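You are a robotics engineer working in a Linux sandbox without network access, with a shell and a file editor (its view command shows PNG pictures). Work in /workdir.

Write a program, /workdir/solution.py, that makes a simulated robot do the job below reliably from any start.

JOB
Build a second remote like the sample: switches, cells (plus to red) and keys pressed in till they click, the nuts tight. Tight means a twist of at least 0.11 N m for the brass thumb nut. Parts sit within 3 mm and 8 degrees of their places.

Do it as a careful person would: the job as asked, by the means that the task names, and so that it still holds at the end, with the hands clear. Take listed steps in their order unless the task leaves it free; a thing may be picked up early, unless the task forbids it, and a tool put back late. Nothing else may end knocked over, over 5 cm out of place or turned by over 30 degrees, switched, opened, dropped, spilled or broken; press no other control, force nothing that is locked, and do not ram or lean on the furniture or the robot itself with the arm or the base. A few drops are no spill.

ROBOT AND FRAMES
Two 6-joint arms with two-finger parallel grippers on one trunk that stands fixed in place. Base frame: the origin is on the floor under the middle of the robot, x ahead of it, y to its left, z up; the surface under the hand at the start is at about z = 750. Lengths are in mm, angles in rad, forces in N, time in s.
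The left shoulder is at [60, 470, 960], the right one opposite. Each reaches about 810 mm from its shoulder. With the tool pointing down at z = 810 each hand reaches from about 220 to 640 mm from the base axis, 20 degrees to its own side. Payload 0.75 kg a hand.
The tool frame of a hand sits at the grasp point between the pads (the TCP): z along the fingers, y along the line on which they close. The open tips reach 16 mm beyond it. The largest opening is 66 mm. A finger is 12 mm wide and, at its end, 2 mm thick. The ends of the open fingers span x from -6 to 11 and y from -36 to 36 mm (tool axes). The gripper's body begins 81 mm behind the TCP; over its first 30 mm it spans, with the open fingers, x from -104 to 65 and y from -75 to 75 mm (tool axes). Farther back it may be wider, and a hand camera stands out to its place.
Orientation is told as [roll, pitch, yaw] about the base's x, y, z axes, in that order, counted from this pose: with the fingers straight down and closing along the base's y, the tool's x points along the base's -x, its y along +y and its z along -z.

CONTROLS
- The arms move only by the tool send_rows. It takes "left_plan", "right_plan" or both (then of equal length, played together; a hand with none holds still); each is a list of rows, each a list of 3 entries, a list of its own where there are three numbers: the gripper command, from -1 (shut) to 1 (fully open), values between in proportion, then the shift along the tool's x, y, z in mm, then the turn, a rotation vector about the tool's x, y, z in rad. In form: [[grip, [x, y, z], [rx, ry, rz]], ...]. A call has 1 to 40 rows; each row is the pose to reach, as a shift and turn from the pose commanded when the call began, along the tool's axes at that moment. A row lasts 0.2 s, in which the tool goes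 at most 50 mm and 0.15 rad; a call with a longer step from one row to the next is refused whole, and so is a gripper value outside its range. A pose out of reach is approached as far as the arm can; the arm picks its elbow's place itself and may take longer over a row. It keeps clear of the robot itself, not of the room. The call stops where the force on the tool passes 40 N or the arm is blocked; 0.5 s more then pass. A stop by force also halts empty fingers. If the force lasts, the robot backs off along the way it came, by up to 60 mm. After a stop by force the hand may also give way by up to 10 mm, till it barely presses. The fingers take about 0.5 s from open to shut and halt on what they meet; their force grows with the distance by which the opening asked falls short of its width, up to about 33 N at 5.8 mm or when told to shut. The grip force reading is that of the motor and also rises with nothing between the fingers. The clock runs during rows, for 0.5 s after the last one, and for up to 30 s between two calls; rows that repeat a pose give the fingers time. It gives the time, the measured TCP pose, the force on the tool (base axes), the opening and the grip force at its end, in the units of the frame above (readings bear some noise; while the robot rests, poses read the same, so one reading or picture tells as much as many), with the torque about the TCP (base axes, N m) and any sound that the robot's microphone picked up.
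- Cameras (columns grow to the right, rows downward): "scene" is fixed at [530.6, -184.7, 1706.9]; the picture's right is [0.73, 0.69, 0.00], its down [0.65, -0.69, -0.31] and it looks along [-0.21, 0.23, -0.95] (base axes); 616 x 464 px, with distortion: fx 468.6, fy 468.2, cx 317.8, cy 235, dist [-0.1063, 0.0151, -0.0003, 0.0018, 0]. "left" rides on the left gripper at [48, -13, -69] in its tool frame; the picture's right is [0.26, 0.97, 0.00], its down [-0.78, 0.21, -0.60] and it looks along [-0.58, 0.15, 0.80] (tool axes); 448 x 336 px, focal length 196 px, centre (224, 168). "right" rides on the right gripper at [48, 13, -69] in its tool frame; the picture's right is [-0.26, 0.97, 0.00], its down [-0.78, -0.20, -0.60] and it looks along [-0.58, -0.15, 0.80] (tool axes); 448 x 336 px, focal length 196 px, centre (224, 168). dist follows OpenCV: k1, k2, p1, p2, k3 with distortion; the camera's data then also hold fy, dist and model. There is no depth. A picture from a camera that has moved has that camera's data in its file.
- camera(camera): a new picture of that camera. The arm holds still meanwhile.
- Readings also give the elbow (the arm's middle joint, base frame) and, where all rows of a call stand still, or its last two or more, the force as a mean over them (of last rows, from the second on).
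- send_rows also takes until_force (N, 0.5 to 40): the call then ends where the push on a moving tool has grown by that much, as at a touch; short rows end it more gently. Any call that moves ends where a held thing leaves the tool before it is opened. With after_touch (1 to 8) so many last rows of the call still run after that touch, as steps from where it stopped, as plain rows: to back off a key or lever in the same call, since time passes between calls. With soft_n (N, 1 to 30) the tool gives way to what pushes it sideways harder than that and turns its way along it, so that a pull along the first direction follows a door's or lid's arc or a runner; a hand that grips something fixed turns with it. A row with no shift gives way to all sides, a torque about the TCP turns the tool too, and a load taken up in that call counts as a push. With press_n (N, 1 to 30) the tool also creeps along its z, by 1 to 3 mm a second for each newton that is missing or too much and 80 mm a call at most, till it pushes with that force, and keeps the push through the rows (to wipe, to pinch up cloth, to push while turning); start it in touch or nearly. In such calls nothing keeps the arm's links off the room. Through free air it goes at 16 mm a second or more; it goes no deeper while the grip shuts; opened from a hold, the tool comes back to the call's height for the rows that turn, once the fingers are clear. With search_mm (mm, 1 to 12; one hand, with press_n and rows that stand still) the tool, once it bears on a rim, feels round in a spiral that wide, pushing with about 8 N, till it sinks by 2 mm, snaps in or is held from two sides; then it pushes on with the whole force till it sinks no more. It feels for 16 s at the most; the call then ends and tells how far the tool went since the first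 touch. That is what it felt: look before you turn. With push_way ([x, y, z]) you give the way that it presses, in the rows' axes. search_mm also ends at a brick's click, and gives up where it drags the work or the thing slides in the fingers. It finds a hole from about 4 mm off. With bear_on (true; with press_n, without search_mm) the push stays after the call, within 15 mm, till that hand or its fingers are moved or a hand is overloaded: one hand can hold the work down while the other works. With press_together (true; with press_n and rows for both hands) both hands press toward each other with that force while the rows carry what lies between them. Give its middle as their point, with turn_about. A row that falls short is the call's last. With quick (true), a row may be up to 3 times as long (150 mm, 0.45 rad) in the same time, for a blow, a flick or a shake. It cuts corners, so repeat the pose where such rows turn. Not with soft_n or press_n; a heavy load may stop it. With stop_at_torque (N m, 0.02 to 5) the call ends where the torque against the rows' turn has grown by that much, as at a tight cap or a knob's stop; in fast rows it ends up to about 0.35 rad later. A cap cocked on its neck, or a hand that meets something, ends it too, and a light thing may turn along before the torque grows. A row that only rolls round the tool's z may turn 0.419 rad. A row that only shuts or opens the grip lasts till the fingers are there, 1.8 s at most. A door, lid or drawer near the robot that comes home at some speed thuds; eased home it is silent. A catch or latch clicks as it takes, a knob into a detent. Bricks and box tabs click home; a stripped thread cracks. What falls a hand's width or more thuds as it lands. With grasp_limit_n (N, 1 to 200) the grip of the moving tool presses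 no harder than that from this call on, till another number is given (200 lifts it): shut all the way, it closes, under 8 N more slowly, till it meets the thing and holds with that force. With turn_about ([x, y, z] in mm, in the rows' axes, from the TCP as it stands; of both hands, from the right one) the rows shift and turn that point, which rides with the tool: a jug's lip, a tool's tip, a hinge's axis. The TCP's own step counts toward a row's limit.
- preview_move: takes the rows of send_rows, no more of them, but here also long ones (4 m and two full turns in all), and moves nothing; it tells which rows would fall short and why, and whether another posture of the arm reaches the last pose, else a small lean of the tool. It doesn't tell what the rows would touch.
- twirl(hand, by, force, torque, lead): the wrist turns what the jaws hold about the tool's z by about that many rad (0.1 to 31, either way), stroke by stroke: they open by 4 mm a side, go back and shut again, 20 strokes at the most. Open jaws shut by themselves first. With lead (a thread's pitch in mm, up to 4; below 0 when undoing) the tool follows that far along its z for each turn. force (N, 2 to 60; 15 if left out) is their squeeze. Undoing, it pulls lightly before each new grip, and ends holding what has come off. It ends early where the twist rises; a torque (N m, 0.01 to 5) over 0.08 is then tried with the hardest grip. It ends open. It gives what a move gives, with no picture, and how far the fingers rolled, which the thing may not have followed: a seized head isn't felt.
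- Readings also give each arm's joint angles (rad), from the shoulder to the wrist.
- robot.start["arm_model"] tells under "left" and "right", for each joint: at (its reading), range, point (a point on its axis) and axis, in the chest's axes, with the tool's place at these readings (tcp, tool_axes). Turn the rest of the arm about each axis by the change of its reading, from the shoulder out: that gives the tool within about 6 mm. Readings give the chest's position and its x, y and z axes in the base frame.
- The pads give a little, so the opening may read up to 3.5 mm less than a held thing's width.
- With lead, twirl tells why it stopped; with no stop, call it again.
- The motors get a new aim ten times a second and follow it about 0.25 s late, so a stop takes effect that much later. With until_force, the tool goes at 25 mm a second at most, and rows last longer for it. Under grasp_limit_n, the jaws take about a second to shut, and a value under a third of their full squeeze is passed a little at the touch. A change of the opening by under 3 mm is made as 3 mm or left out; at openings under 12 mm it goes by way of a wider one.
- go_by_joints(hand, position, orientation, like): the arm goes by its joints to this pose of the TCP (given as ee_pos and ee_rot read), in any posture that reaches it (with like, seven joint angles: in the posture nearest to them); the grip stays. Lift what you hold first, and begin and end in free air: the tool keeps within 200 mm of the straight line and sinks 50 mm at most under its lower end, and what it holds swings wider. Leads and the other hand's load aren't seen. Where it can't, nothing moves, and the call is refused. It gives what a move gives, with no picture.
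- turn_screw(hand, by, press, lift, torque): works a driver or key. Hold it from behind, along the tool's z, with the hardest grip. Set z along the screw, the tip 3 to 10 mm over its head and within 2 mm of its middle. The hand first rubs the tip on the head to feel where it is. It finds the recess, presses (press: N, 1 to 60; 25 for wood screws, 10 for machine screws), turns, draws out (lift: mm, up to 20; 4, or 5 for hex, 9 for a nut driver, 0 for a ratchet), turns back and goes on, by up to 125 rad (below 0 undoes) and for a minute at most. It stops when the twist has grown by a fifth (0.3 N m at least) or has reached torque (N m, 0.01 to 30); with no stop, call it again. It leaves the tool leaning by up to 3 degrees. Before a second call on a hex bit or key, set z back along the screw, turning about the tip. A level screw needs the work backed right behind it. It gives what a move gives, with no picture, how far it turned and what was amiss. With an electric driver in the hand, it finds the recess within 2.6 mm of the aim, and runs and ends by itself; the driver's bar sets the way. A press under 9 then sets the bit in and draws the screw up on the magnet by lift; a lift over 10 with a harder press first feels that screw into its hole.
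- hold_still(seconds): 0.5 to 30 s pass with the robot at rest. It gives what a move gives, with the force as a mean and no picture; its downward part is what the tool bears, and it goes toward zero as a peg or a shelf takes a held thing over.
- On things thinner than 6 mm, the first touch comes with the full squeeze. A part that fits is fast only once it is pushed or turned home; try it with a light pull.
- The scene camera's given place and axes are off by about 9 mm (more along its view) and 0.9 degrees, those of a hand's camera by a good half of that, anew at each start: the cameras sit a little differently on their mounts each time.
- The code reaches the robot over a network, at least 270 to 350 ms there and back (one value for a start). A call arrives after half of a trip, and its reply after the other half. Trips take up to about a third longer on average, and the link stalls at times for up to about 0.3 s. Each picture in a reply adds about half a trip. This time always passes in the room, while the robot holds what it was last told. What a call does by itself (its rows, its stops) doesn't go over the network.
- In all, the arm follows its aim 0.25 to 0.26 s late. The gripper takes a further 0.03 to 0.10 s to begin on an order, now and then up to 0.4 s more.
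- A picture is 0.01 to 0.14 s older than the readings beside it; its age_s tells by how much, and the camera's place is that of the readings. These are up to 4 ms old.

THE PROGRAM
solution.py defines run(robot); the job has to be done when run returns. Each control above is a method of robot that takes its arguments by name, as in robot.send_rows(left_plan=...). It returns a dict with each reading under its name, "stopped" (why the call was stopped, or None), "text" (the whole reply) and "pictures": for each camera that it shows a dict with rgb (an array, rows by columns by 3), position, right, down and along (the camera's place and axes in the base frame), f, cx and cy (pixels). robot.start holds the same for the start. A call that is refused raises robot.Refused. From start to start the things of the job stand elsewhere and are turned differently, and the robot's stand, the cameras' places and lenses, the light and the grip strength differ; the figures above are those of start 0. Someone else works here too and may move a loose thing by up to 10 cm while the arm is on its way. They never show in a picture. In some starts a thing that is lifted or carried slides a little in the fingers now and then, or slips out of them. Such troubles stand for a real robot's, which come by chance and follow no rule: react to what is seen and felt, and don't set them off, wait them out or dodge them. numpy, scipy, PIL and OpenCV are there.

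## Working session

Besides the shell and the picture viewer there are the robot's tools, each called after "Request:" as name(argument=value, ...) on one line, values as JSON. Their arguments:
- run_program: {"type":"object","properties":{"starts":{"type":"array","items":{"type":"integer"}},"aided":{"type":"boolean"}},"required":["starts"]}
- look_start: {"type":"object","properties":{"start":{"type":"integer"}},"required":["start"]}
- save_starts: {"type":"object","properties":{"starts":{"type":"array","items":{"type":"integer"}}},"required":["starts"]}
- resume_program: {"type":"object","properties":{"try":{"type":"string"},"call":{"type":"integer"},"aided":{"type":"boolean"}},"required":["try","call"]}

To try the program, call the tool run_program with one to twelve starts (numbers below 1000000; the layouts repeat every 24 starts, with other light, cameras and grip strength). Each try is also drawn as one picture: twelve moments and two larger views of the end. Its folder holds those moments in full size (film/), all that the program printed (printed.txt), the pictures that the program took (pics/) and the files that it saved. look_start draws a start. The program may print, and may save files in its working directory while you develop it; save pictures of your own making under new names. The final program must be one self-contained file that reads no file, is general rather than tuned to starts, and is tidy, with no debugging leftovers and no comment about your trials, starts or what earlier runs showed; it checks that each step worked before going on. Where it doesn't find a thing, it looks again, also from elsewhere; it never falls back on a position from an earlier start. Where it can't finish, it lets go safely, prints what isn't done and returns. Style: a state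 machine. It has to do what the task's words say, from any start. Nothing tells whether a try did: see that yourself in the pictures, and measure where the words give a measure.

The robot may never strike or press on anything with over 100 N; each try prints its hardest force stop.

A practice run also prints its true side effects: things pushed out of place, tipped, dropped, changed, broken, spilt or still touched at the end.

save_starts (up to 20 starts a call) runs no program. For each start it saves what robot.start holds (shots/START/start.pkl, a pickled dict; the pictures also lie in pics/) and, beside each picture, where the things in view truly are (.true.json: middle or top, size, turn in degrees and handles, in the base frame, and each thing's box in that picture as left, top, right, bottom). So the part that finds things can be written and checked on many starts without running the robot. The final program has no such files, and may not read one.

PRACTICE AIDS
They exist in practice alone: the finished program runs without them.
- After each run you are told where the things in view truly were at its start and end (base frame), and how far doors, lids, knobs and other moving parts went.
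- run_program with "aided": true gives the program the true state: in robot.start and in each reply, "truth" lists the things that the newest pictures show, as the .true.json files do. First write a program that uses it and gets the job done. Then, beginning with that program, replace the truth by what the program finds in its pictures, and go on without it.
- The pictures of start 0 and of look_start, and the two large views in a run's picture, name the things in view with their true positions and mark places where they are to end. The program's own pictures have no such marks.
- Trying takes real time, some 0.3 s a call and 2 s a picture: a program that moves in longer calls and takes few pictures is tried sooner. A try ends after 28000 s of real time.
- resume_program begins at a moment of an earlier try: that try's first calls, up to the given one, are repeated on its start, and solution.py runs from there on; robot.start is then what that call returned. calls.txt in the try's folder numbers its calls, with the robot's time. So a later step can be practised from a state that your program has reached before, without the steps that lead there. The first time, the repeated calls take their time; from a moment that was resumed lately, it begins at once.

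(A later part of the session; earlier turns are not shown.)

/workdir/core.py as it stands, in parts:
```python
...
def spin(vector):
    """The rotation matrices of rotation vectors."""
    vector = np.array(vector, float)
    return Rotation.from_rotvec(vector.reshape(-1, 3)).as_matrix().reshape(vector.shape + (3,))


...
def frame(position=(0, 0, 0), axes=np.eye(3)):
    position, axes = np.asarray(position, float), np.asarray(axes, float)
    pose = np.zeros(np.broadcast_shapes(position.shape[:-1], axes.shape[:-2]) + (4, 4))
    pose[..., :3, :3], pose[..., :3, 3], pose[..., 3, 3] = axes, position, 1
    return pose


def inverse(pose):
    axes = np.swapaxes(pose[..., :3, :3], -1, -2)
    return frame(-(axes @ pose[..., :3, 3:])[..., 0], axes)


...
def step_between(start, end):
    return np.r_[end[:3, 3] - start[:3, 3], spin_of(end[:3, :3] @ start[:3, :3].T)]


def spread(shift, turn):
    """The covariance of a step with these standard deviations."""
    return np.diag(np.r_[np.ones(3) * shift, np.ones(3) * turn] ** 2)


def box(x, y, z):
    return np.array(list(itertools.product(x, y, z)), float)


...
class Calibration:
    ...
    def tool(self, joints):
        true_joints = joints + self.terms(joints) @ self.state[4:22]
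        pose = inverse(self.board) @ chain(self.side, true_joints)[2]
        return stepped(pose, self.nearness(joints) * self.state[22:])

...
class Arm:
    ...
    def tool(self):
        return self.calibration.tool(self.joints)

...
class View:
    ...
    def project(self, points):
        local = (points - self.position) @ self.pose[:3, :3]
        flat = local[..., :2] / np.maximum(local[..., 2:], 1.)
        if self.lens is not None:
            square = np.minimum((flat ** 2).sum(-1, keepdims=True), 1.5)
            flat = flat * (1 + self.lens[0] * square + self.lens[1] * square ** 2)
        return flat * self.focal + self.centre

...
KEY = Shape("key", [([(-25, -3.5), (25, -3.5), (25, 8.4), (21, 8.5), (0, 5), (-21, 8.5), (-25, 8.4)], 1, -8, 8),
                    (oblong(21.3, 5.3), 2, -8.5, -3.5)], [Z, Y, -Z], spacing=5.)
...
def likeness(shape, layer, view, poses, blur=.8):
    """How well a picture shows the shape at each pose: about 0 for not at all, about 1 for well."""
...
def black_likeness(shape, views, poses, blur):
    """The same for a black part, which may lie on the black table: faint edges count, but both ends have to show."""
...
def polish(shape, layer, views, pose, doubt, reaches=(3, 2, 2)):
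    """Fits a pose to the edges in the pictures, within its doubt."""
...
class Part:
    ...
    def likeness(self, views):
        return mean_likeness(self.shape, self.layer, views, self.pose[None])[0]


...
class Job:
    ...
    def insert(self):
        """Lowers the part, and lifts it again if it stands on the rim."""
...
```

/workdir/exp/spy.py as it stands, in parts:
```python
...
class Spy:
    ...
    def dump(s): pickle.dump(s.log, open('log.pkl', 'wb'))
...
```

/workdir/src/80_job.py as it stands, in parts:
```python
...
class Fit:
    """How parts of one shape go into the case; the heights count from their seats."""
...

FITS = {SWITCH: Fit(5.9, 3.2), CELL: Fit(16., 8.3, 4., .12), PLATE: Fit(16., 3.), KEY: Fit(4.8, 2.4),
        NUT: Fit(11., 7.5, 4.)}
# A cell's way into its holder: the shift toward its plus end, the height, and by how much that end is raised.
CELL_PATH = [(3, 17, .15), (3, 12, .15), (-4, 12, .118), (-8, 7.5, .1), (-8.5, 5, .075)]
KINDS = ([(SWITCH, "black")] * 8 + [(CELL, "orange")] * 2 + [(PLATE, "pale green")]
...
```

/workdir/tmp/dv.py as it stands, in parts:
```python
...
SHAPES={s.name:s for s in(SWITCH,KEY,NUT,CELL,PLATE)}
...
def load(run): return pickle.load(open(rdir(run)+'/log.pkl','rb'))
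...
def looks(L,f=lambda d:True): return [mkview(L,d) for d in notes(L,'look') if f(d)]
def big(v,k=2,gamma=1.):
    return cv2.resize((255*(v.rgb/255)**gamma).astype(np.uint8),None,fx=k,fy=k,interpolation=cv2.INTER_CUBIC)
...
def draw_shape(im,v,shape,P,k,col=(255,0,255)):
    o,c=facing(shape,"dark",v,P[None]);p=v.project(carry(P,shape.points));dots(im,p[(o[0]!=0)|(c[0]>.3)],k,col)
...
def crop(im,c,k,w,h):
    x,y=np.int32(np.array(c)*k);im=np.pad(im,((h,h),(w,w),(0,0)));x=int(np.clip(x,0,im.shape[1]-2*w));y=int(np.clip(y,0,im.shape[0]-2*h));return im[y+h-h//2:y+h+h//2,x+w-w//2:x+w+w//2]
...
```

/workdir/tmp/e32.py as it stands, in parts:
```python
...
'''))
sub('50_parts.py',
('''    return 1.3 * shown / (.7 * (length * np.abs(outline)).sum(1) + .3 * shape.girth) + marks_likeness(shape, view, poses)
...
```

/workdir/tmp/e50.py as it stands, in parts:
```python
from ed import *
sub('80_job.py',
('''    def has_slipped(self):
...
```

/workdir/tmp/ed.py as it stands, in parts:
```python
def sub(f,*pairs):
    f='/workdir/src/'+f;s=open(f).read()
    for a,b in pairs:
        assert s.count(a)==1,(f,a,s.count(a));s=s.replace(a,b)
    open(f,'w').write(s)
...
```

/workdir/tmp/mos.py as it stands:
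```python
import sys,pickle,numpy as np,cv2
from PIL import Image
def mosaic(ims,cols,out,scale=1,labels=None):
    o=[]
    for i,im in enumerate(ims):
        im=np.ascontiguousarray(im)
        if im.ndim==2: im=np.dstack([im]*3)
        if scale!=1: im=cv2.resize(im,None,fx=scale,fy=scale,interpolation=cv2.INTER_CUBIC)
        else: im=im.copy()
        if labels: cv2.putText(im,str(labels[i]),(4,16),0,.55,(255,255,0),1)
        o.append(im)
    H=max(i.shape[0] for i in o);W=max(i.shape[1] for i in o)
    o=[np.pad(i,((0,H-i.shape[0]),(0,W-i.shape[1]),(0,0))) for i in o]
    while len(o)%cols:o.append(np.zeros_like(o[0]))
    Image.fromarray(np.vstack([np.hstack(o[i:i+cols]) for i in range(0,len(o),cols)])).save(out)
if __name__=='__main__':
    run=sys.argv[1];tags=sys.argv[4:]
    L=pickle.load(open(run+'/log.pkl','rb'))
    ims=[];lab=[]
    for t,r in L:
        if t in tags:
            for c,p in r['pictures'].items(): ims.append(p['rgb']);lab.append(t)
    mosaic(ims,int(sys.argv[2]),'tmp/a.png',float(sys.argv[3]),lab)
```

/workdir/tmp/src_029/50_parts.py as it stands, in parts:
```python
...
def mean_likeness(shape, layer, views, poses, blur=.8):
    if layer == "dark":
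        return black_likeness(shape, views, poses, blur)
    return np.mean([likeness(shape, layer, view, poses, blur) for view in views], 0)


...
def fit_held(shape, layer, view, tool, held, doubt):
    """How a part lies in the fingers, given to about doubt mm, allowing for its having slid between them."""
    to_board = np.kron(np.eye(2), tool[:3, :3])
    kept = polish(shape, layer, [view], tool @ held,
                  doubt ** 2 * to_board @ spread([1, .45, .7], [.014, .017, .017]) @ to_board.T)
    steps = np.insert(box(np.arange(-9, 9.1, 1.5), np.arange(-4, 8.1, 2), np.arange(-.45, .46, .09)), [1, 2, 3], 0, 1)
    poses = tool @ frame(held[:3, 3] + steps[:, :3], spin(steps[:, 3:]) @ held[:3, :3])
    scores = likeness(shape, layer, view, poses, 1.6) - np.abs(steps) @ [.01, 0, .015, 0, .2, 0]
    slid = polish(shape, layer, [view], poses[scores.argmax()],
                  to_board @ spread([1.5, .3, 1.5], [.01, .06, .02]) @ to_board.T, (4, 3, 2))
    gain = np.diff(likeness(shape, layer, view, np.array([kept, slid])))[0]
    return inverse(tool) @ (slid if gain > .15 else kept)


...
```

View /workdir/tmp/a.png

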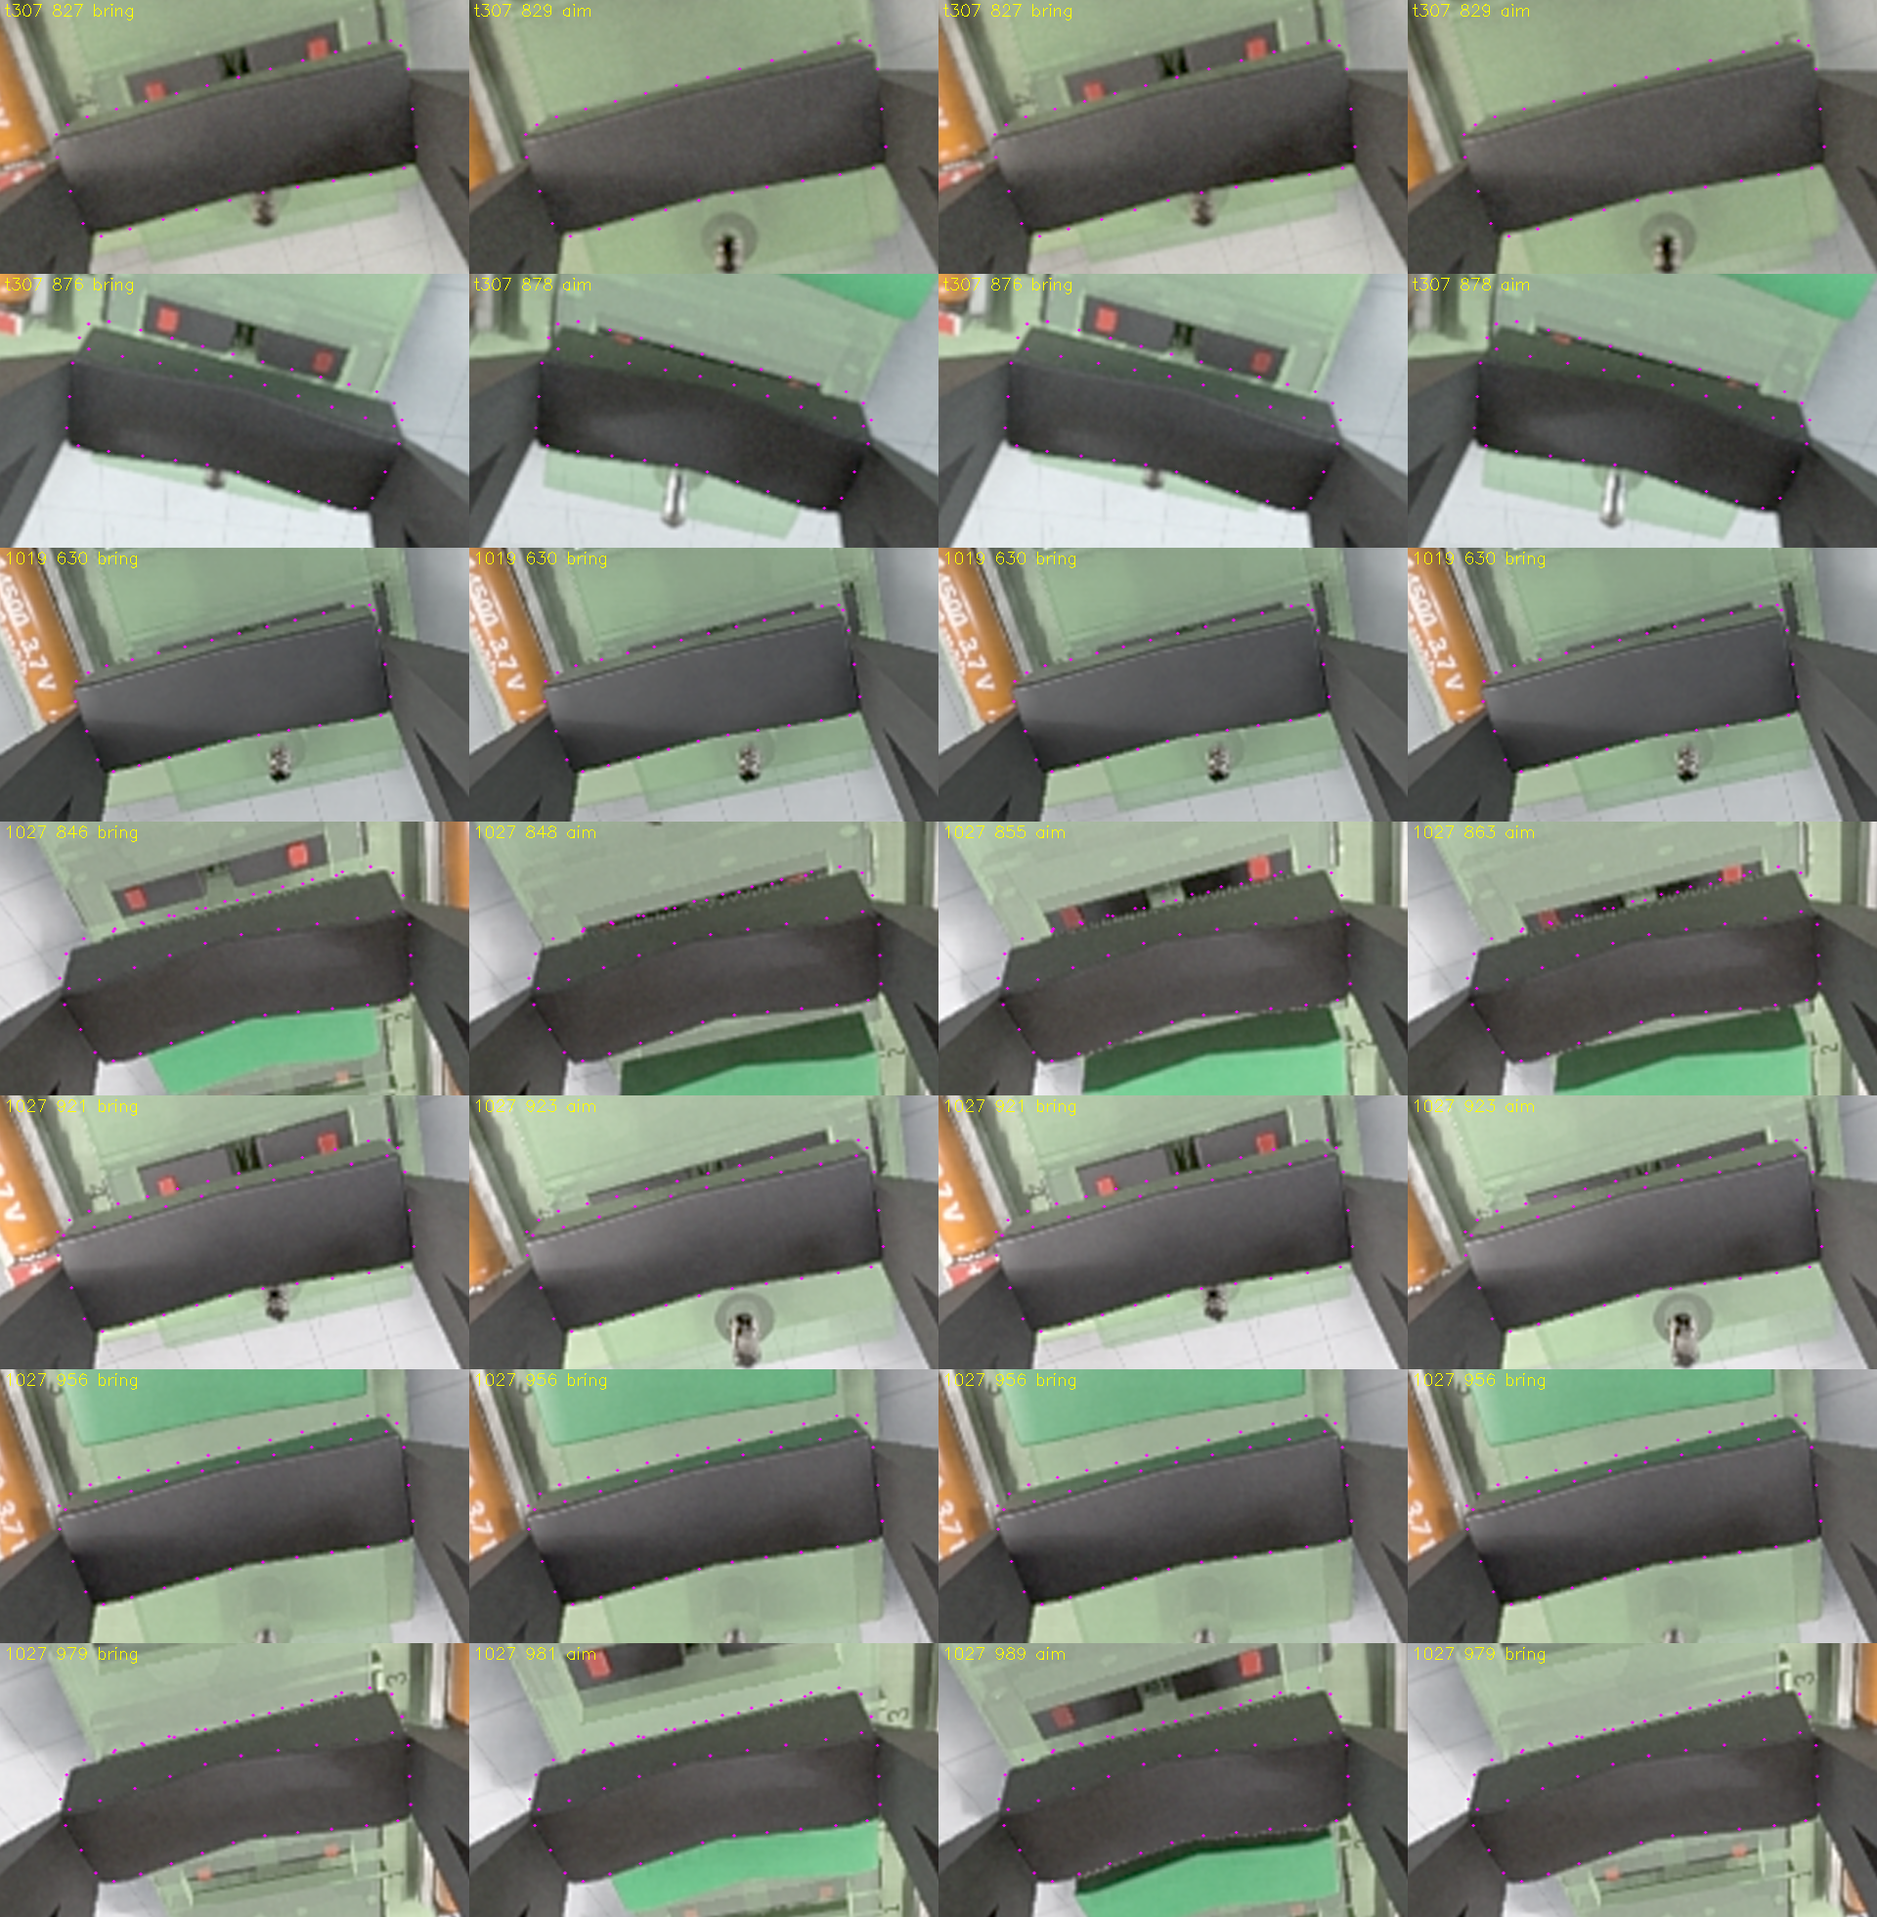

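```bash
cd /workdir/tmp && cat > h66.py <<'EOF'
from dv import *
def both(shape, layer, view, tool, held, doubt):
    to_board = np.kron(np.eye(2), tool[:3, :3])
    kept = polish(shape, layer, [view], tool @ held, doubt ** 2 * to_board @ spread([1, .45, .7], [.014, .017, .017]) @ to_board.T)
    steps = np.insert(box(np.arange(-9, 9.1, 1.5), np.arange(-4, 8.1, 2), np.arange(-.45, .46, .09)), [1, 2, 3], 0, 1)
    poses = tool @ frame(held[:3, 3] + steps[:, :3], spin(steps[:, 3:]) @ held[:3, :3])
    scores = likeness(shape, layer, view, poses, 1.6) - np.abs(steps) @ [.01, 0, .015, 0, .2, 0]
    slid = polish(shape, layer, [view], poses[scores.argmax()], to_board @ spread([1.5, .3, 1.5], [.01, .06, .02]) @ to_board.T, (4, 3, 2))
    return kept,slid
if __name__=='__main__':
  for name,n,w,held,vs in pickle.load(open('bk.pkl','rb')):
    for v in vs:
        k,s=both(KEY,'dark',v,v.tool,held,.7)
        if w>40 or np.diff(likeness(KEY,'dark',v,np.array([k,s])))[0]>.05:
          print(name[-4:],v.d['n'],w,likeness(KEY,'dark',v,np.array([v.tool@held,k,s])),black_likeness(KEY,[v],np.array([v.tool@held,k,s]),.8),step_between(held,inverse(v.tool)@k)[[0,2,4]],step_between(held,inverse(v.tool)@s)[[0,2,4]])
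EOF
python3 h66.py
```

```text
t295 616 16.0 [0.3 0.3 0.4] [0.2  0.2  0.37] [-0.02  0.01 -0.  ] [-1.42  0.09 -0.01]
t295 618 16.0 [0.34 0.35 0.58] [0.24 0.25 0.67] [-0.01  0.01 -0.  ] [-1.28  0.03 -0.01]
t302 668 16.0 [0.36 0.36 0.43] [0.33 0.29 0.58] [-0.05 -0.01 -0.  ] [-0.96 -0.12 -0.01]
t302 670 16.0 [0.31 0.32 0.5 ] [0.21 0.2  0.6 ] [-0.04 -0.   -0.  ] [-1.43  0.2  -0.  ]
t307 827 50.0 [0.5  0.49 0.65] [0.4  0.37 0.44] [ 0.11  0.13 -0.  ] [-2.81  4.41 -0.1 ]
t307 829 50.0 [0.67 0.66 0.68] [0.45 0.44 0.46] [ 0.01  0.15 -0.  ] [-0.28  0.7  -0.02]
t307 876 50.0 [0.45 0.53 0.89] [0.32 0.27 0.45] [-0.61 -0.15  0.  ] [-1.69  1.02  0.14]
t307 878 50.0 [0.69 0.75 0.9 ] [0.35 0.37 0.45] [-0.17 -0.16  0.  ] [ 0.08 -0.7   0.16]
1010 746 16.0 [0.31 0.3  0.42] [0.38 0.36 0.46] [-0.09 -0.01  0.  ] [-0.44  0.4   0.07]
1019 630 50.0 [0.44 0.45 0.7 ] [0.32 0.35 0.34] [-0.11  0.05 -0.  ] [-0.07  1.97  0.36]
1021 716 16.0 [0.35 0.38 0.43] [0.27 0.24 0.36] [-0.35 -0.03 -0.  ] [-0.35  0.18  0.06]
1027 846 50.0 [0.6  0.88 0.9 ] [0.37 0.44 0.45] [-0.6  0.  -0. ] [-1.52  1.66 -0.02]
1027 848 50.0 [0.74 0.74 0.73] [0.41 0.41 0.38] [ 0.19 -0.05  0.  ] [ 0.49 -0.88  0.  ]
1027 855 50.0 [0.36 0.44 0.55] [0.29 0.3  0.28] [-0.35 -0.04 -0.  ] [ 1.57  4.09 -0.01]
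1027 863 50.0 [0.41 0.54 0.59] [0.33 0.36 0.32] [-0.43 -0.04 -0.  ] [ 3.34 -4.32 -0.01]
1027 871 50.0 [0.45 0.6  0.61] [0.34 0.38 0.41] [-0.42 -0.07 -0.  ] [-1.52  1.7   0.01]
1027 921 50.0 [0.45 0.44 0.45] [0.31 0.29 0.3 ] [ 0.1   0.08 -0.  ] [-0.2   0.48 -0.01]
1027 923 50.0 [0.49 0.48 0.71] [0.37 0.36 0.35] [ 0.06  0.09 -0.  ] [ 1.66 -0.47  0.34]
1027 956 50.0 [0.68 0.72 0.9 ] [0.39 0.4  0.41] [-0.22  0.05 -0.  ] [-1.92  2.74  0.27]
1027 979 50.0 [0.81 0.93 0.93] [0.48 0.45 0.45] [-0.46  0.   -0.  ] [-0.58  0.24 -0.03]
1027 981 50.0 [0.82 0.95 0.94] [0.49 0.47 0.48] [-0.46  0.   -0.  ] [-0.58  0.23 -0.03]
1027 989 50.0 [0.55 0.69 0.69] [0.41 0.41 0.43] [-0.45 -0.01 -0.  ] [-1.25  1.72 -0.02]
```

```bash
cd /workdir/tmp && cat > h67.py <<'EOF'
from dv import *
from h66 import both
out=[]
for pre in sys.argv[2:]:
  for run in sorted(glob.glob(f'/workdir/runs/{pre}*')):
    name=run.split('/')[-1];L=load(name)
    for v in looks(L,lambda d:d['tag'] in('bring','aim','put_down') and d['held'] is not None and d['part'][1]=='dark'):
        sh=SHAPES[v.d['part'][0]];held=v.d['held']
        k,s=both(sh,'dark',v,v.tool,held,.5 if v.d['tag']=='aim' else .7)
        a=likeness(sh,'dark',v,np.array([k,s]));b=black_likeness(sh,[v],np.array([k,s]),.8)
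        if a[1]-a[0]>.15 or b[1]-b[0]>.15:
            print(name[-4:],v.d['n'],sh.name,v.d['tag'],a,b,int(a[1]-a[0]>.15),int(b[1]-b[0]>.15),step_between(inverse(v.tool)@k,inverse(v.tool)@s)[[0,2,4]],flush=True)
            if (a[1]-a[0]>.15)!=(b[1]-b[0]>.15):
                im=big(v,3,.6);draw_shape(im,v,sh,k,3,(0,255,255));draw_shape(im,v,sh,s,3);out.append((crop(im,v.project(k[:3,3]),3,380,280),f"{name[-4:]} {v.d['n']} old={int(a[1]-a[0]>.15)}"))
        v.layers.clear()
pickle.dump(out,open(f'o{sys.argv[1]}.pkl','wb'))
EOF
(python3 h67.py 0 028 > o0.txt &  python3 h67.py 1 029 > o1.txt; wait); cat o0.txt o1.txt
```

```text
t295 103 switch put_down [0.86 1.12] [0.67 0.91] 1 1 [-0.77  2.36  0.  ]
t295 144 switch put_down [0.97 1.29] [0.73 0.99] 1 1 [-1.11  3.1  -0.  ]
t295 192 switch put_down [0.99 1.15] [0.58 0.82] 1 1 [-1.87  3.28  0.01]
t295 233 switch put_down [1.12 1.38] [0.9  1.17] 1 1 [-0.26  2.56  0.09]
t295 276 switch put_down [0.76 1.05] [0.52 0.77] 1 1 [-1.06  3.17  0.18]
t295 295 switch bring [0.42 0.56] [0.28 0.58] 0 1 [-0.34  1.66 -0.01]
t295 297 switch aim [0.34 0.59] [0.48 0.69] 1 1 [ 1.02 -0.44 -0.  ]
t295 325 switch put_down [0.93 1.27] [0.74 0.99] 1 1 [-0.84  2.17 -0.01]
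t295 364 switch put_down [0.94 1.15] [0.75 0.9 ] 1 1 [-0.86  1.94 -0.  ]
t295 402 switch put_down [0.74 0.99] [0.5  0.75] 1 1 [-1.7   3.63  0.18]
t295 577 key put_down [0.76 0.94] [0.47 0.48] 1 0 [-0.97  2.08  0.09]
t295 616 key bring [0.3 0.4] [0.2  0.37] 0 1 [-1.4   0.08 -0.01]
t295 618 key aim [0.35 0.59] [0.25 0.67] 1 1 [-1.3   0.14 -0.01]
t296 105 switch put_down [0.7  0.97] [0.59 0.82] 1 1 [-2.81  3.37 -0.1 ]
t296 147 switch put_down [0.75 1.12] [0.63 0.94] 1 1 [-3.32  3.79 -0.18]
t296 210 switch put_down [0.88 1.02] [0.71 0.86] 0 1 [-1.83  4.14 -0.01]
t296 316 switch put_down [0.79 1.02] [0.52 0.76] 1 1 [-0.01  0.47  0.17]
t296 466 switch aim [0.4  0.58] [0.41 0.58] 1 1 [ 1.43 -0.36 -0.07]
t296 532 switch aim [0.31 0.6 ] [0.31 0.59] 1 1 [-0.1   1.71 -0.  ]
t298 92 switch put_down [0.5  0.77] [0.56 0.83] 1 1 [-1.65  1.9  -0.01]
t298 182 switch put_down [0.79 1.12] [0.65 0.9 ] 1 1 [-2.77  3.58 -0.33]
t298 203 switch put_down [0.53 1.02] [0.42 0.8 ] 1 1 [-3.22  1.59 -0.36]
t298 220 switch put_down [0.53 1.11] [0.42 0.94] 1 1 [-1.25  0.39 -0.1 ]
t298 262 switch put_down [0.79 1.15] [0.65 0.94] 1 1 [-1.48  2.94 -0.18]
t298 282 switch put_down [1.14 1.44] [0.8  1.03] 1 1 [-1.92  3.88  0.02]
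t298 300 switch put_down [0.42 1.15] [0.37 0.96] 1 1 [-1.99  2.07 -0.09]
t298 347 switch put_down [0.84 1.09] [0.67 0.9 ] 1 1 [-1.44  2.04 -0.1 ]
t298 391 switch put_down [1.07 1.28] [0.77 0.92] 1 0 [-1.63  2.13 -0.03]
t298 430 switch bring [0.43 0.62] [0.38 0.68] 1 1 [-1.5  -0.71  0.01]
t298 453 switch put_down [0.5  1.04] [0.42 0.84] 1 1 [-3.03  3.4  -0.1 ]
t298 512 switch put_down [0.76 1.16] [0.63 0.93] 1 1 [-1.72  1.87 -0.1 ]
t298 555 switch put_down [1.1  1.37] [0.79 1.02] 1 1 [-1.83  2.81  0.01]
t298 573 switch put_down [0.88 1.17] [0.79 1.06] 1 1 [-1.06  3.39  0.08]
t298 1021 key put_down [0.14 0.42] [0.32 0.51] 1 1 [-2.84  2.43 -0.1 ]
t302 162 switch put_down [0.78 1.02] [0.52 0.73] 1 1 [-0.93  2.18  0.09]
t302 283 switch put_down [0.58 0.8 ] [0.57 0.78] 1 1 [-2.25  3.54 -0.07]
t302 371 switch put_down [0.77 1.01] [0.51 0.69] 1 1 [-0.27  0.13  0.18]
t302 668 key bring [0.36 0.43] [0.29 0.58] 0 1 [-0.91 -0.12 -0.01]
t302 670 key aim [0.32 0.5 ] [0.21 0.6 ] 1 1 [-1.36  0.2   0.  ]
t303 181 switch put_down [0.87 1.17] [0.68 0.94] 1 1 [-1.86  4.02 -0.07]
t303 223 switch put_down [0.89 1.11] [0.7  0.91] 1 1 [-3.18  4.12 -0.1 ]
t303 274 switch put_down [1.27 1.51] [0.83 1.04] 1 1 [-0.65  1.99  0.01]
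t303 414 switch put_down [0.7 1. ] [0.52 0.75] 1 1 [-0.4   2.12  0.24]
t303 454 switch put_down [0.94 1.15] [0.72 0.9 ] 1 1 [-1.32  2.29 -0.01]
t303 513 switch put_down [0.81 0.98] [0.62 0.75] 1 0 [-3.1   3.66 -0.19]
t303 531 switch put_down [0.77 0.93] [0.59 0.69] 1 0 [-3.32  4.21 -0.15]
t307 145 switch bring [0.59 0.66] [0.46 0.69] 0 1 [-0.58  1.53  0.08]
t307 171 switch put_down [1.06 1.35] [0.76 1.  ] 1 1 [-2.02  3.42  0.01]
t307 229 switch put_down [0.81 0.99] [0.47 0.68] 1 1 [-1.23  2.14  0.02]
t307 279 switch put_down [0.84 1.04] [0.67 0.87] 1 1 [-1.48  4.05 -0.01]
t307 323 switch put_down [1.08 1.26] [0.87 0.98] 1 0 [-1.66  2.08 -0.08]
t307 342 switch bring [0.52 0.65] [0.57 0.73] 0 1 [ 0.16  0.07 -0.1 ]
t307 428 switch put_down [0.96 1.2 ] [0.73 0.95] 1 1 [-1.39  2.32 -0.11]
t307 827 key bring [0.49 0.65] [0.37 0.44] 1 0 [-2.92  4.28 -0.1 ]
t307 829 key aim [0.61 0.82] [0.42 0.39] 1 0 [0.14 2.23 0.44]
t307 876 key bring [0.53 0.89] [0.27 0.45] 1 1 [-1.08  1.17  0.14]
t307 878 key aim [0.54 0.78] [0.25 0.42] 1 1 [ 0.17  1.98 -0.  ]
t308 95 switch put_down [0.58 0.83] [0.5  0.72] 1 1 [ 1.1   0.37 -0.1 ]
t308 113 switch put_down [1.15 1.33] [0.78 0.98] 1 1 [-1.34  3.3   0.04]
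t308 170 switch put_down [0.97 1.17] [0.74 0.94] 1 1 [-1.56  3.28 -0.  ]
t308 268 switch put_down [1.   1.27] [0.75 0.98] 1 1 [-1.47  3.96 -0.02]
t308 329 switch put_down [1.03 1.32] [0.76 1.05] 1 1 [-1.08  3.38 -0.01]
t308 347 switch bring [0.51 0.62] [0.37 0.57] 0 1 [-0.38  1.53 -0.  ]
t308 370 switch put_down [0.98 1.27] [0.72 0.98] 1 1 [-0.7   1.93  0.08]
t308 390 switch put_down [0.84 1.25] [0.68 0.97] 1 1 [-0.57  2.48  0.01]
t308 451 switch put_down [1.03 1.22] [0.88 0.96] 1 0 [-1.89  3.42  0.01]
t308 470 switch aim [0.39 0.58] [0.5  0.61] 1 0 [ 1.54  0.09 -0.  ]
t308 553 switch put_down [0.97 1.35] [0.77 1.03] 1 1 [-1.55  2.08  0.1 ]
t308 592 switch aim [0.43 0.59] [0.64 0.73] 1 0 [0.15 0.4  0.1 ]
t308 619 switch aim [0.41 0.58] [0.4  0.49] 1 0 [ 1.1  -0.04  0.09]
t310 193 switch put_down [1.08 1.29] [0.77 0.98] 1 1 [-1.7   3.35  0.04]
t310 233 switch aim [0.45 0.62] [0.49 0.63] 1 0 [0.39 0.2  0.09]
t310 262 switch put_down [0.74 0.95] [0.6  0.83] 1 1 [-1.46  3.31 -0.  ]
t310 309 switch put_down [0.92 1.34] [0.69 0.98] 1 1 [-1.64  2.22  0.07]
t310 434 switch bring [0.43 0.59] [0.38 0.58] 1 1 [-1.55  0.28  0.06]
t310 465 switch put_down [0.94 1.14] [0.75 0.93] 1 1 [-1.75  2.09 -0.  ]
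1008 100 switch put_down [1.14 1.42] [0.79 1.01] 1 1 [-1.39  3.64  0.01]
1008 170 switch put_down [0.92 1.19] [0.71 0.95] 1 1 [-1.2   2.24 -0.01]
1008 189 switch bring [0.48 0.73] [0.41 0.8 ] 1 1 [ 1.56  0.09 -0.09]
1008 231 switch bring [0.59 0.69] [0.46 0.72] 0 1 [-0.44  1.53  0.09]
1008 301 switch put_down [0.9  1.11] [0.64 0.89] 1 1 [-1.34  2.73  0.01]
1008 358 switch put_down [1.02 1.31] [0.76 1.01] 1 1 [-1.8   3.98 -0.12]
1008 376 switch bring [0.53 0.65] [0.5  0.74] 0 1 [-0.67  0.18 -0.11]
1008 400 switch put_down [1.02 1.36] [0.78 1.04] 1 1 [-1.34  2.69 -0.04]
1009 140 switch aim [0.4  0.65] [0.51 0.72] 1 1 [ 1.73 -0.09 -0.01]
1009 202 switch bring [0.6  0.72] [0.61 0.76] 0 1 [-0.09  0.57 -0.1 ]
1009 223 switch put_down [1.07 1.32] [0.7  0.91] 1 1 [-1.14  2.02  0.01]
1009 264 switch put_down [1.23 1.38] [0.89 1.  ] 1 0 [-0.75  1.64  0.04]
1009 285 switch aim [0.34 0.56] [0.46 0.57] 1 0 [ 1.41  0.12 -0.  ]
1009 354 switch put_down [1.05 1.25] [0.85 0.95] 1 0 [-1.82  2.67 -0.02]
1009 375 switch put_down [0.88 1.22] [0.76 0.97] 1 1 [-0.46  1.66  0.09]
1009 393 switch bring [0.49 0.67] [0.45 0.58] 1 0 [ 1.36 -1.84 -0.17]
1009 550 switch put_down [1.01 1.17] [0.83 0.89] 1 0 [-0.53  0.5  -0.19]
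1009 570 switch aim [0.33 0.54] [0.39 0.45] 1 0 [0.69 1.99 0.09]
1010 144 switch aim [0.48 0.85] [0.41 0.72] 1 1 [1.33 0.07 0.15]
1010 168 switch put_down [0.72 1.21] [0.49 0.97] 1 1 [-1.3   1.74 -0.06]
1010 209 switch put_down [1.04 1.14] [0.72 0.94] 0 1 [-2.4   3.59  0.06]
1010 226 switch bring [0.61 0.71] [0.59 0.74] 0 1 [-1.88  1.82  0.  ]
1010 252 switch put_down [0.46 1.04] [0.38 0.9 ] 1 1 [-4.54  3.69 -0.06]
1010 291 switch put_down [0.49 1.34] [0.4  0.99] 1 1 [-3.7   3.65  0.01]
1010 372 switch bring [0.53 0.69] [0.54 0.7 ] 1 1 [-0.07  0.47 -0.09]
1010 401 switch put_down [0.9  1.12] [0.66 0.86] 1 1 [-1.28  2.13 -0.01]
1010 419 switch bring [0.48 0.65] [0.55 0.73] 1 1 [ 0.26 -0.17 -0.1 ]
1019 151 switch put_down [0.8  0.99] [0.66 0.84] 1 1 [-2.67  3.91  0.  ]
1019 188 switch put_down [0.72 0.89] [0.62 0.77] 1 0 [-1.6   2.24  0.01]
1019 226 switch put_down [1.09 1.23] [0.74 0.9 ] 0 1 [-1.62  3.22  0.04]
1019 389 switch put_down [0.97 1.19] [0.71 0.91] 1 1 [-0.88  1.56 -0.01]
1019 630 key bring [0.45 0.7 ] [0.35 0.34] 1 0 [0.04 1.92 0.36]
1019 634 key put_down [0.42 0.62] [0.23 0.33] 1 0 [-4.94  3.96 -0.01]
1021 117 switch bring [0.4 0.6] [0.36 0.57] 1 1 [-1.94 -0.01 -0.01]
1021 198 switch put_down [0.89 1.07] [0.67 0.8 ] 1 0 [-0.57  0.19  0.01]
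1021 263 switch put_down [0.9  1.11] [0.68 0.88] 1 1 [-1.85  3.3  -0.09]
1021 320 switch put_down [0.33 1.32] [0.32 0.99] 1 1 [-2.76  1.97 -0.  ]
1021 376 switch put_down [0.69 0.88] [0.46 0.75] 1 1 [-0.69  3.68  0.26]
1021 424 switch put_down [0.78 1.04] [0.54 0.77] 1 1 [-1.68  2.31 -0.06]
1021 464 switch put_down [0.49 0.82] [0.38 0.62] 1 1 [-2.77  4.26 -0.  ]
1026 157 switch put_down [0.07 1.29] [0.03 1.13] 1 1 [ 1.32  4.42 -0.01]
1026 199 switch put_down [0.86 1.14] [0.67 0.91] 1 1 [-2.49  4.12 -0.17]
1026 220 switch bring [0.48 0.65] [0.33 0.49] 1 1 [ 0.24  0.07 -0.08]
1026 274 switch aim [0.5  0.58] [0.49 0.66] 0 1 [0.2  0.2  0.09]
1026 292 switch put_down [1.15 1.41] [0.82 1.01] 1 1 [-2.17  3.89 -0.01]
1026 311 switch aim [0.23 0.6 ] [0.21 0.69] 1 1 [ 1.38  0.4  -0.01]
1026 334 switch put_down [1.04 1.27] [0.81 0.99] 1 1 [-1.16  1.78 -0.02]
1026 352 switch put_down [1.14 1.26] [0.79 0.97] 0 1 [-2.37  3.62  0.02]
1026 394 switch aim [0.53 0.64] [0.48 0.78] 0 1 [ 1.29  0.31 -0.11]
1026 400 switch aim [0.46 0.59] [0.41 0.62] 0 1 [ 1.21  0.21 -0.11]
1026 424 switch put_down [1.02 1.29] [0.76 0.97] 1 1 [-2.26  4.93  0.06]
1026 443 switch bring [0.51 0.72] [0.51 0.74] 1 1 [ 0.    1.62 -0.08]
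1026 473 switch put_down [0.39 0.54] [0.3 0.4] 1 0 [-0.19 -0.42 -0.39]
1027 172 switch put_down [1.1  1.33] [0.78 0.98] 1 1 [-1.07  1.85  0.01]
1027 224 switch put_down [0.61 0.99] [0.28 0.67] 1 1 [-0.22 -0.26  0.03]
1027 266 switch put_down [0.91 1.13] [0.72 0.92] 1 1 [-1.5   1.47 -0.1 ]
1027 329 switch bring [0.48 0.66] [0.51 0.71] 1 1 [-0.23  0.18 -0.1 ]
1027 437 switch bring [0.55 0.68] [0.55 0.72] 0 1 [-1.68 -0.08  0.01]
1027 439 switch aim [0.44 0.61] [0.45 0.67] 1 1 [-1.59  0.34 -0.01]
1027 462 switch put_down [0.72 0.95] [0.53 0.72] 1 1 [-1.75  2.51 -0.03]
1027 848 key aim [0.55 0.75] [0.3  0.36] 1 0 [ 1.87 -2.63 -0.02]
1027 855 key aim [0.27 0.54] [0.2  0.27] 1 0 [ 1.34  3.92 -0.  ]
1027 863 key aim [0.09 0.49] [0.08 0.25] 1 1 [ 0.15 -3.98 -0.  ]
1027 877 key aim [0.17 0.51] [0.12 0.27] 1 1 [ 1.03 -0.15  0.  ]
1027 891 key aim [0.06 0.47] [0.1 0.3] 1 1 [ 1.53 -0.1  -0.02]
1027 903 key put_down [0.22 0.99] [0.21 0.49] 1 1 [-6.27  2.64  0.08]
1027 923 key aim [0.47 0.71] [0.35 0.35] 1 0 [ 1.57 -0.56  0.34]
1027 936 key put_down [0.32 0.73] [0.18 0.36] 1 1 [-2.92  2.48 -0.02]
1027 956 key bring [0.72 0.9 ] [0.4  0.41] 1 0 [-1.7   2.69  0.27]
1031 94 switch put_down [1.15 1.39] [0.79 1.  ] 1 1 [-1.07  2.41  0.03]
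1031 140 switch put_down [0.1  0.67] [0.1  0.68] 1 1 [-1.62 -0.2   0.01]
1031 158 switch put_down [1.14 1.3 ] [0.79 0.94] 1 0 [-2.29  3.86 -0.06]
1031 205 switch put_down [0.93 1.11] [0.73 0.9 ] 1 1 [-1.58  2.37 -0.01]
1031 309 switch put_down [1.1  1.36] [0.77 0.99] 1 1 [-2.26  4.04  0.01]
1031 366 switch put_down [0.7  0.94] [0.47 0.69] 1 1 [-0.96  0.85 -0.05]
1031 407 switch put_down [0.7  0.99] [0.53 0.76] 1 1 [-2.85  4.07 -0.03]
1031 453 switch put_down [0.63 0.87] [0.47 0.71] 1 1 [-2.36  2.43 -0.19]
1031 698 key bring [0.39 0.44] [0.26 0.43] 0 1 [0.18 0.19 0.07]
```

```bash
cd /workdir/tmp && cat > h68.py <<'EOF'
from dv import *
o=pickle.load(open('o0.pkl','rb'))+pickle.load(open('o1.pkl','rb'))
T=[l.split() for l in (open('o0.txt').read()+open('o1.txt').read()).splitlines()]
tag={(t[0],t[1]):(t[2],t[3]) for t in T}
o=[x for x in o if tag[tuple(x[1].split()[:2])] in(('switch','bring'),('switch','aim'))]
o.sort(key=lambda x:x[1][-1])
mosaic([x[0] for x in o],5,'/workdir/tmp/a.png',labels=[x[1] for x in o])
EOF
python3 h68.py
```

```text
(no output)
```

View /workdir/tmp/a.png

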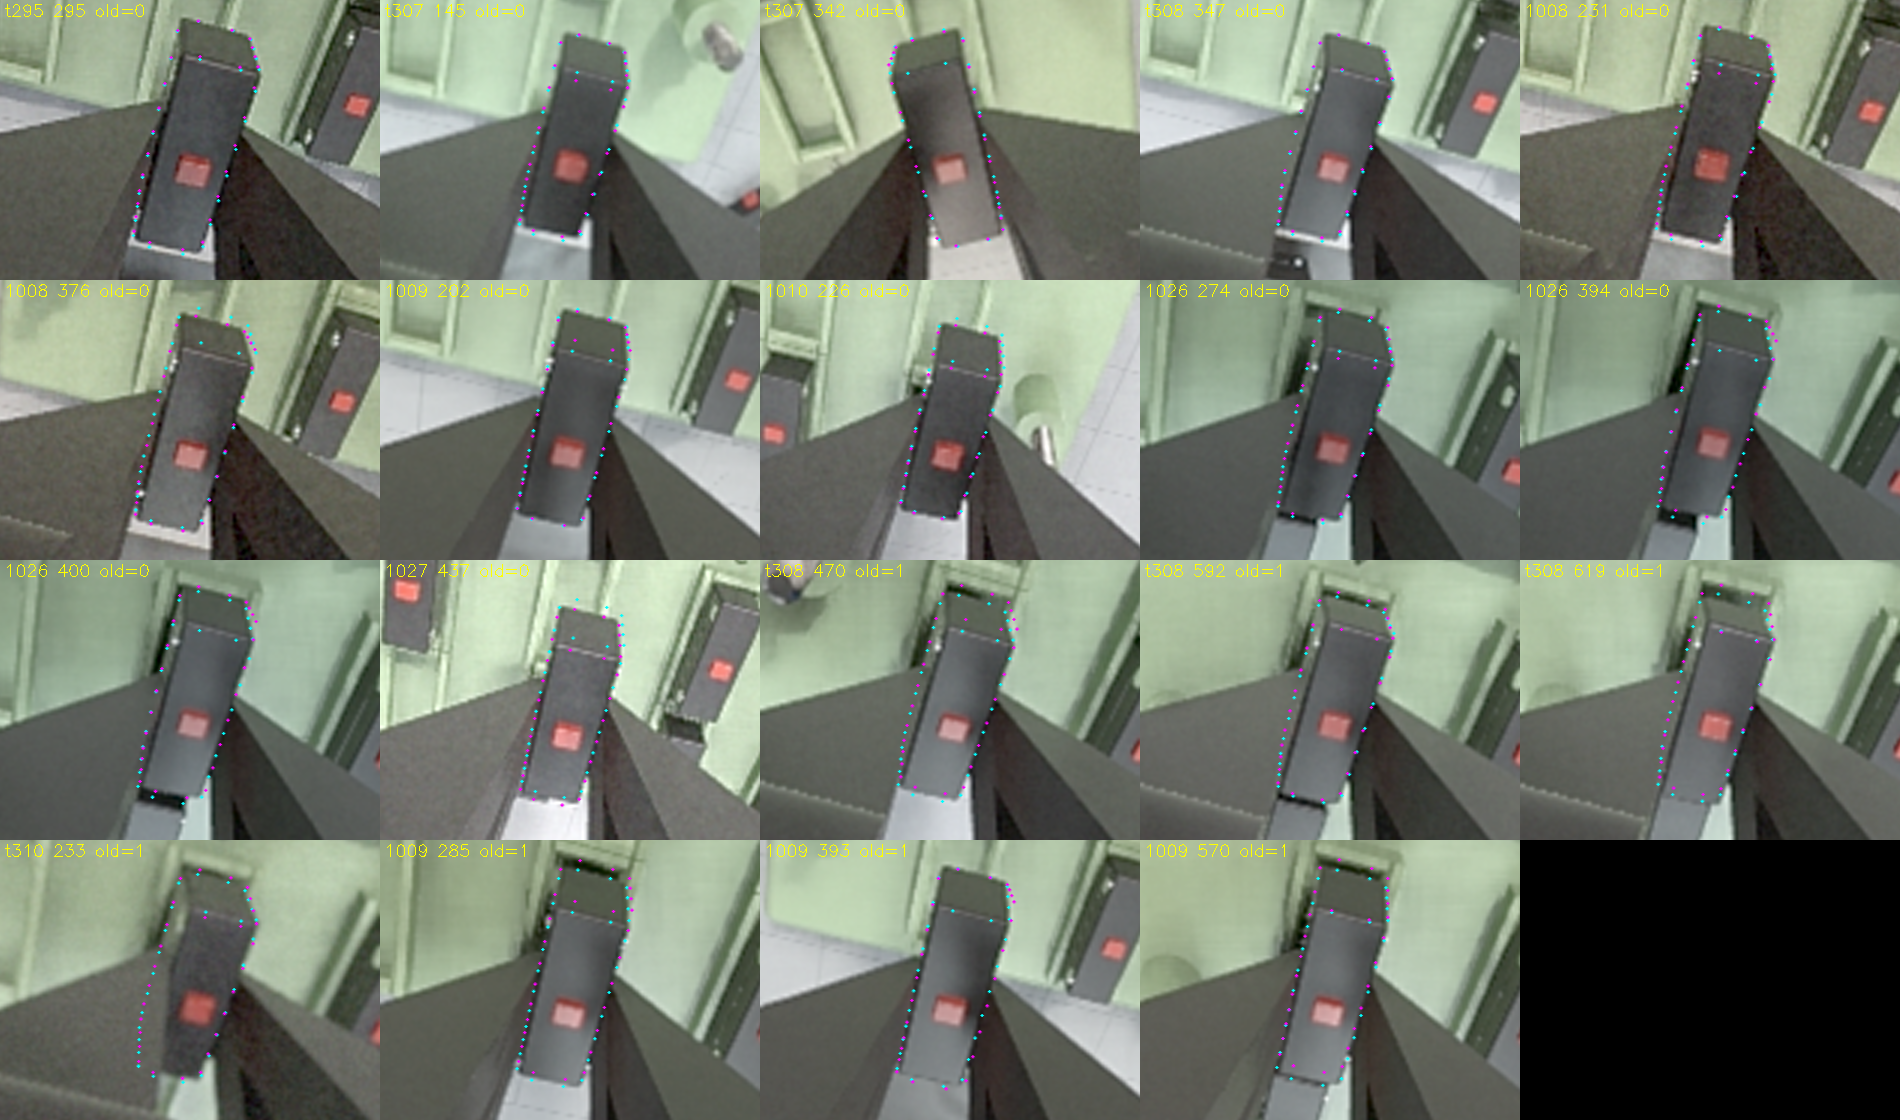

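```bash
cd /workdir/tmp && cat > e51.py <<'EOF'
from ed import *
sub('50_parts.py',
('''    gain = np.diff(likeness(shape, layer, view, np.array([kept, slid])))[0]
    return inverse(tool) @ (slid if gain > .15 else kept)
''','''    both = np.array([kept, slid])
    gains = np.diff([likeness(shape, layer, view, both), mean_likeness(shape, layer, [view], both)])
    return inverse(tool) @ (slid if gains.min() > .15 else kept)
'''))
sub('80_job.py',
('CELL: Fit(16., 8.3, 4., .12)','CELL: Fit(16.5, 8.3, 4., .14)'),
('CELL_PATH = [(3, 17, .15), (3, 12, .15), (-4, 12, .118), (-8, 7.5, .1), (-8.5, 5, .075)]',
 'CELL_PATH = [(3, 18.5, .2), (3, 11, .2), (-4, 10.7, .19), (-8, 7.3, .12), (-8.5, 5, .07)]'))
EOF
python3 e51.py && cd .. && python3 build.py exp/drive.py exp/cfg.py && python3 -c "import solution"
```

```text
(no output)
```

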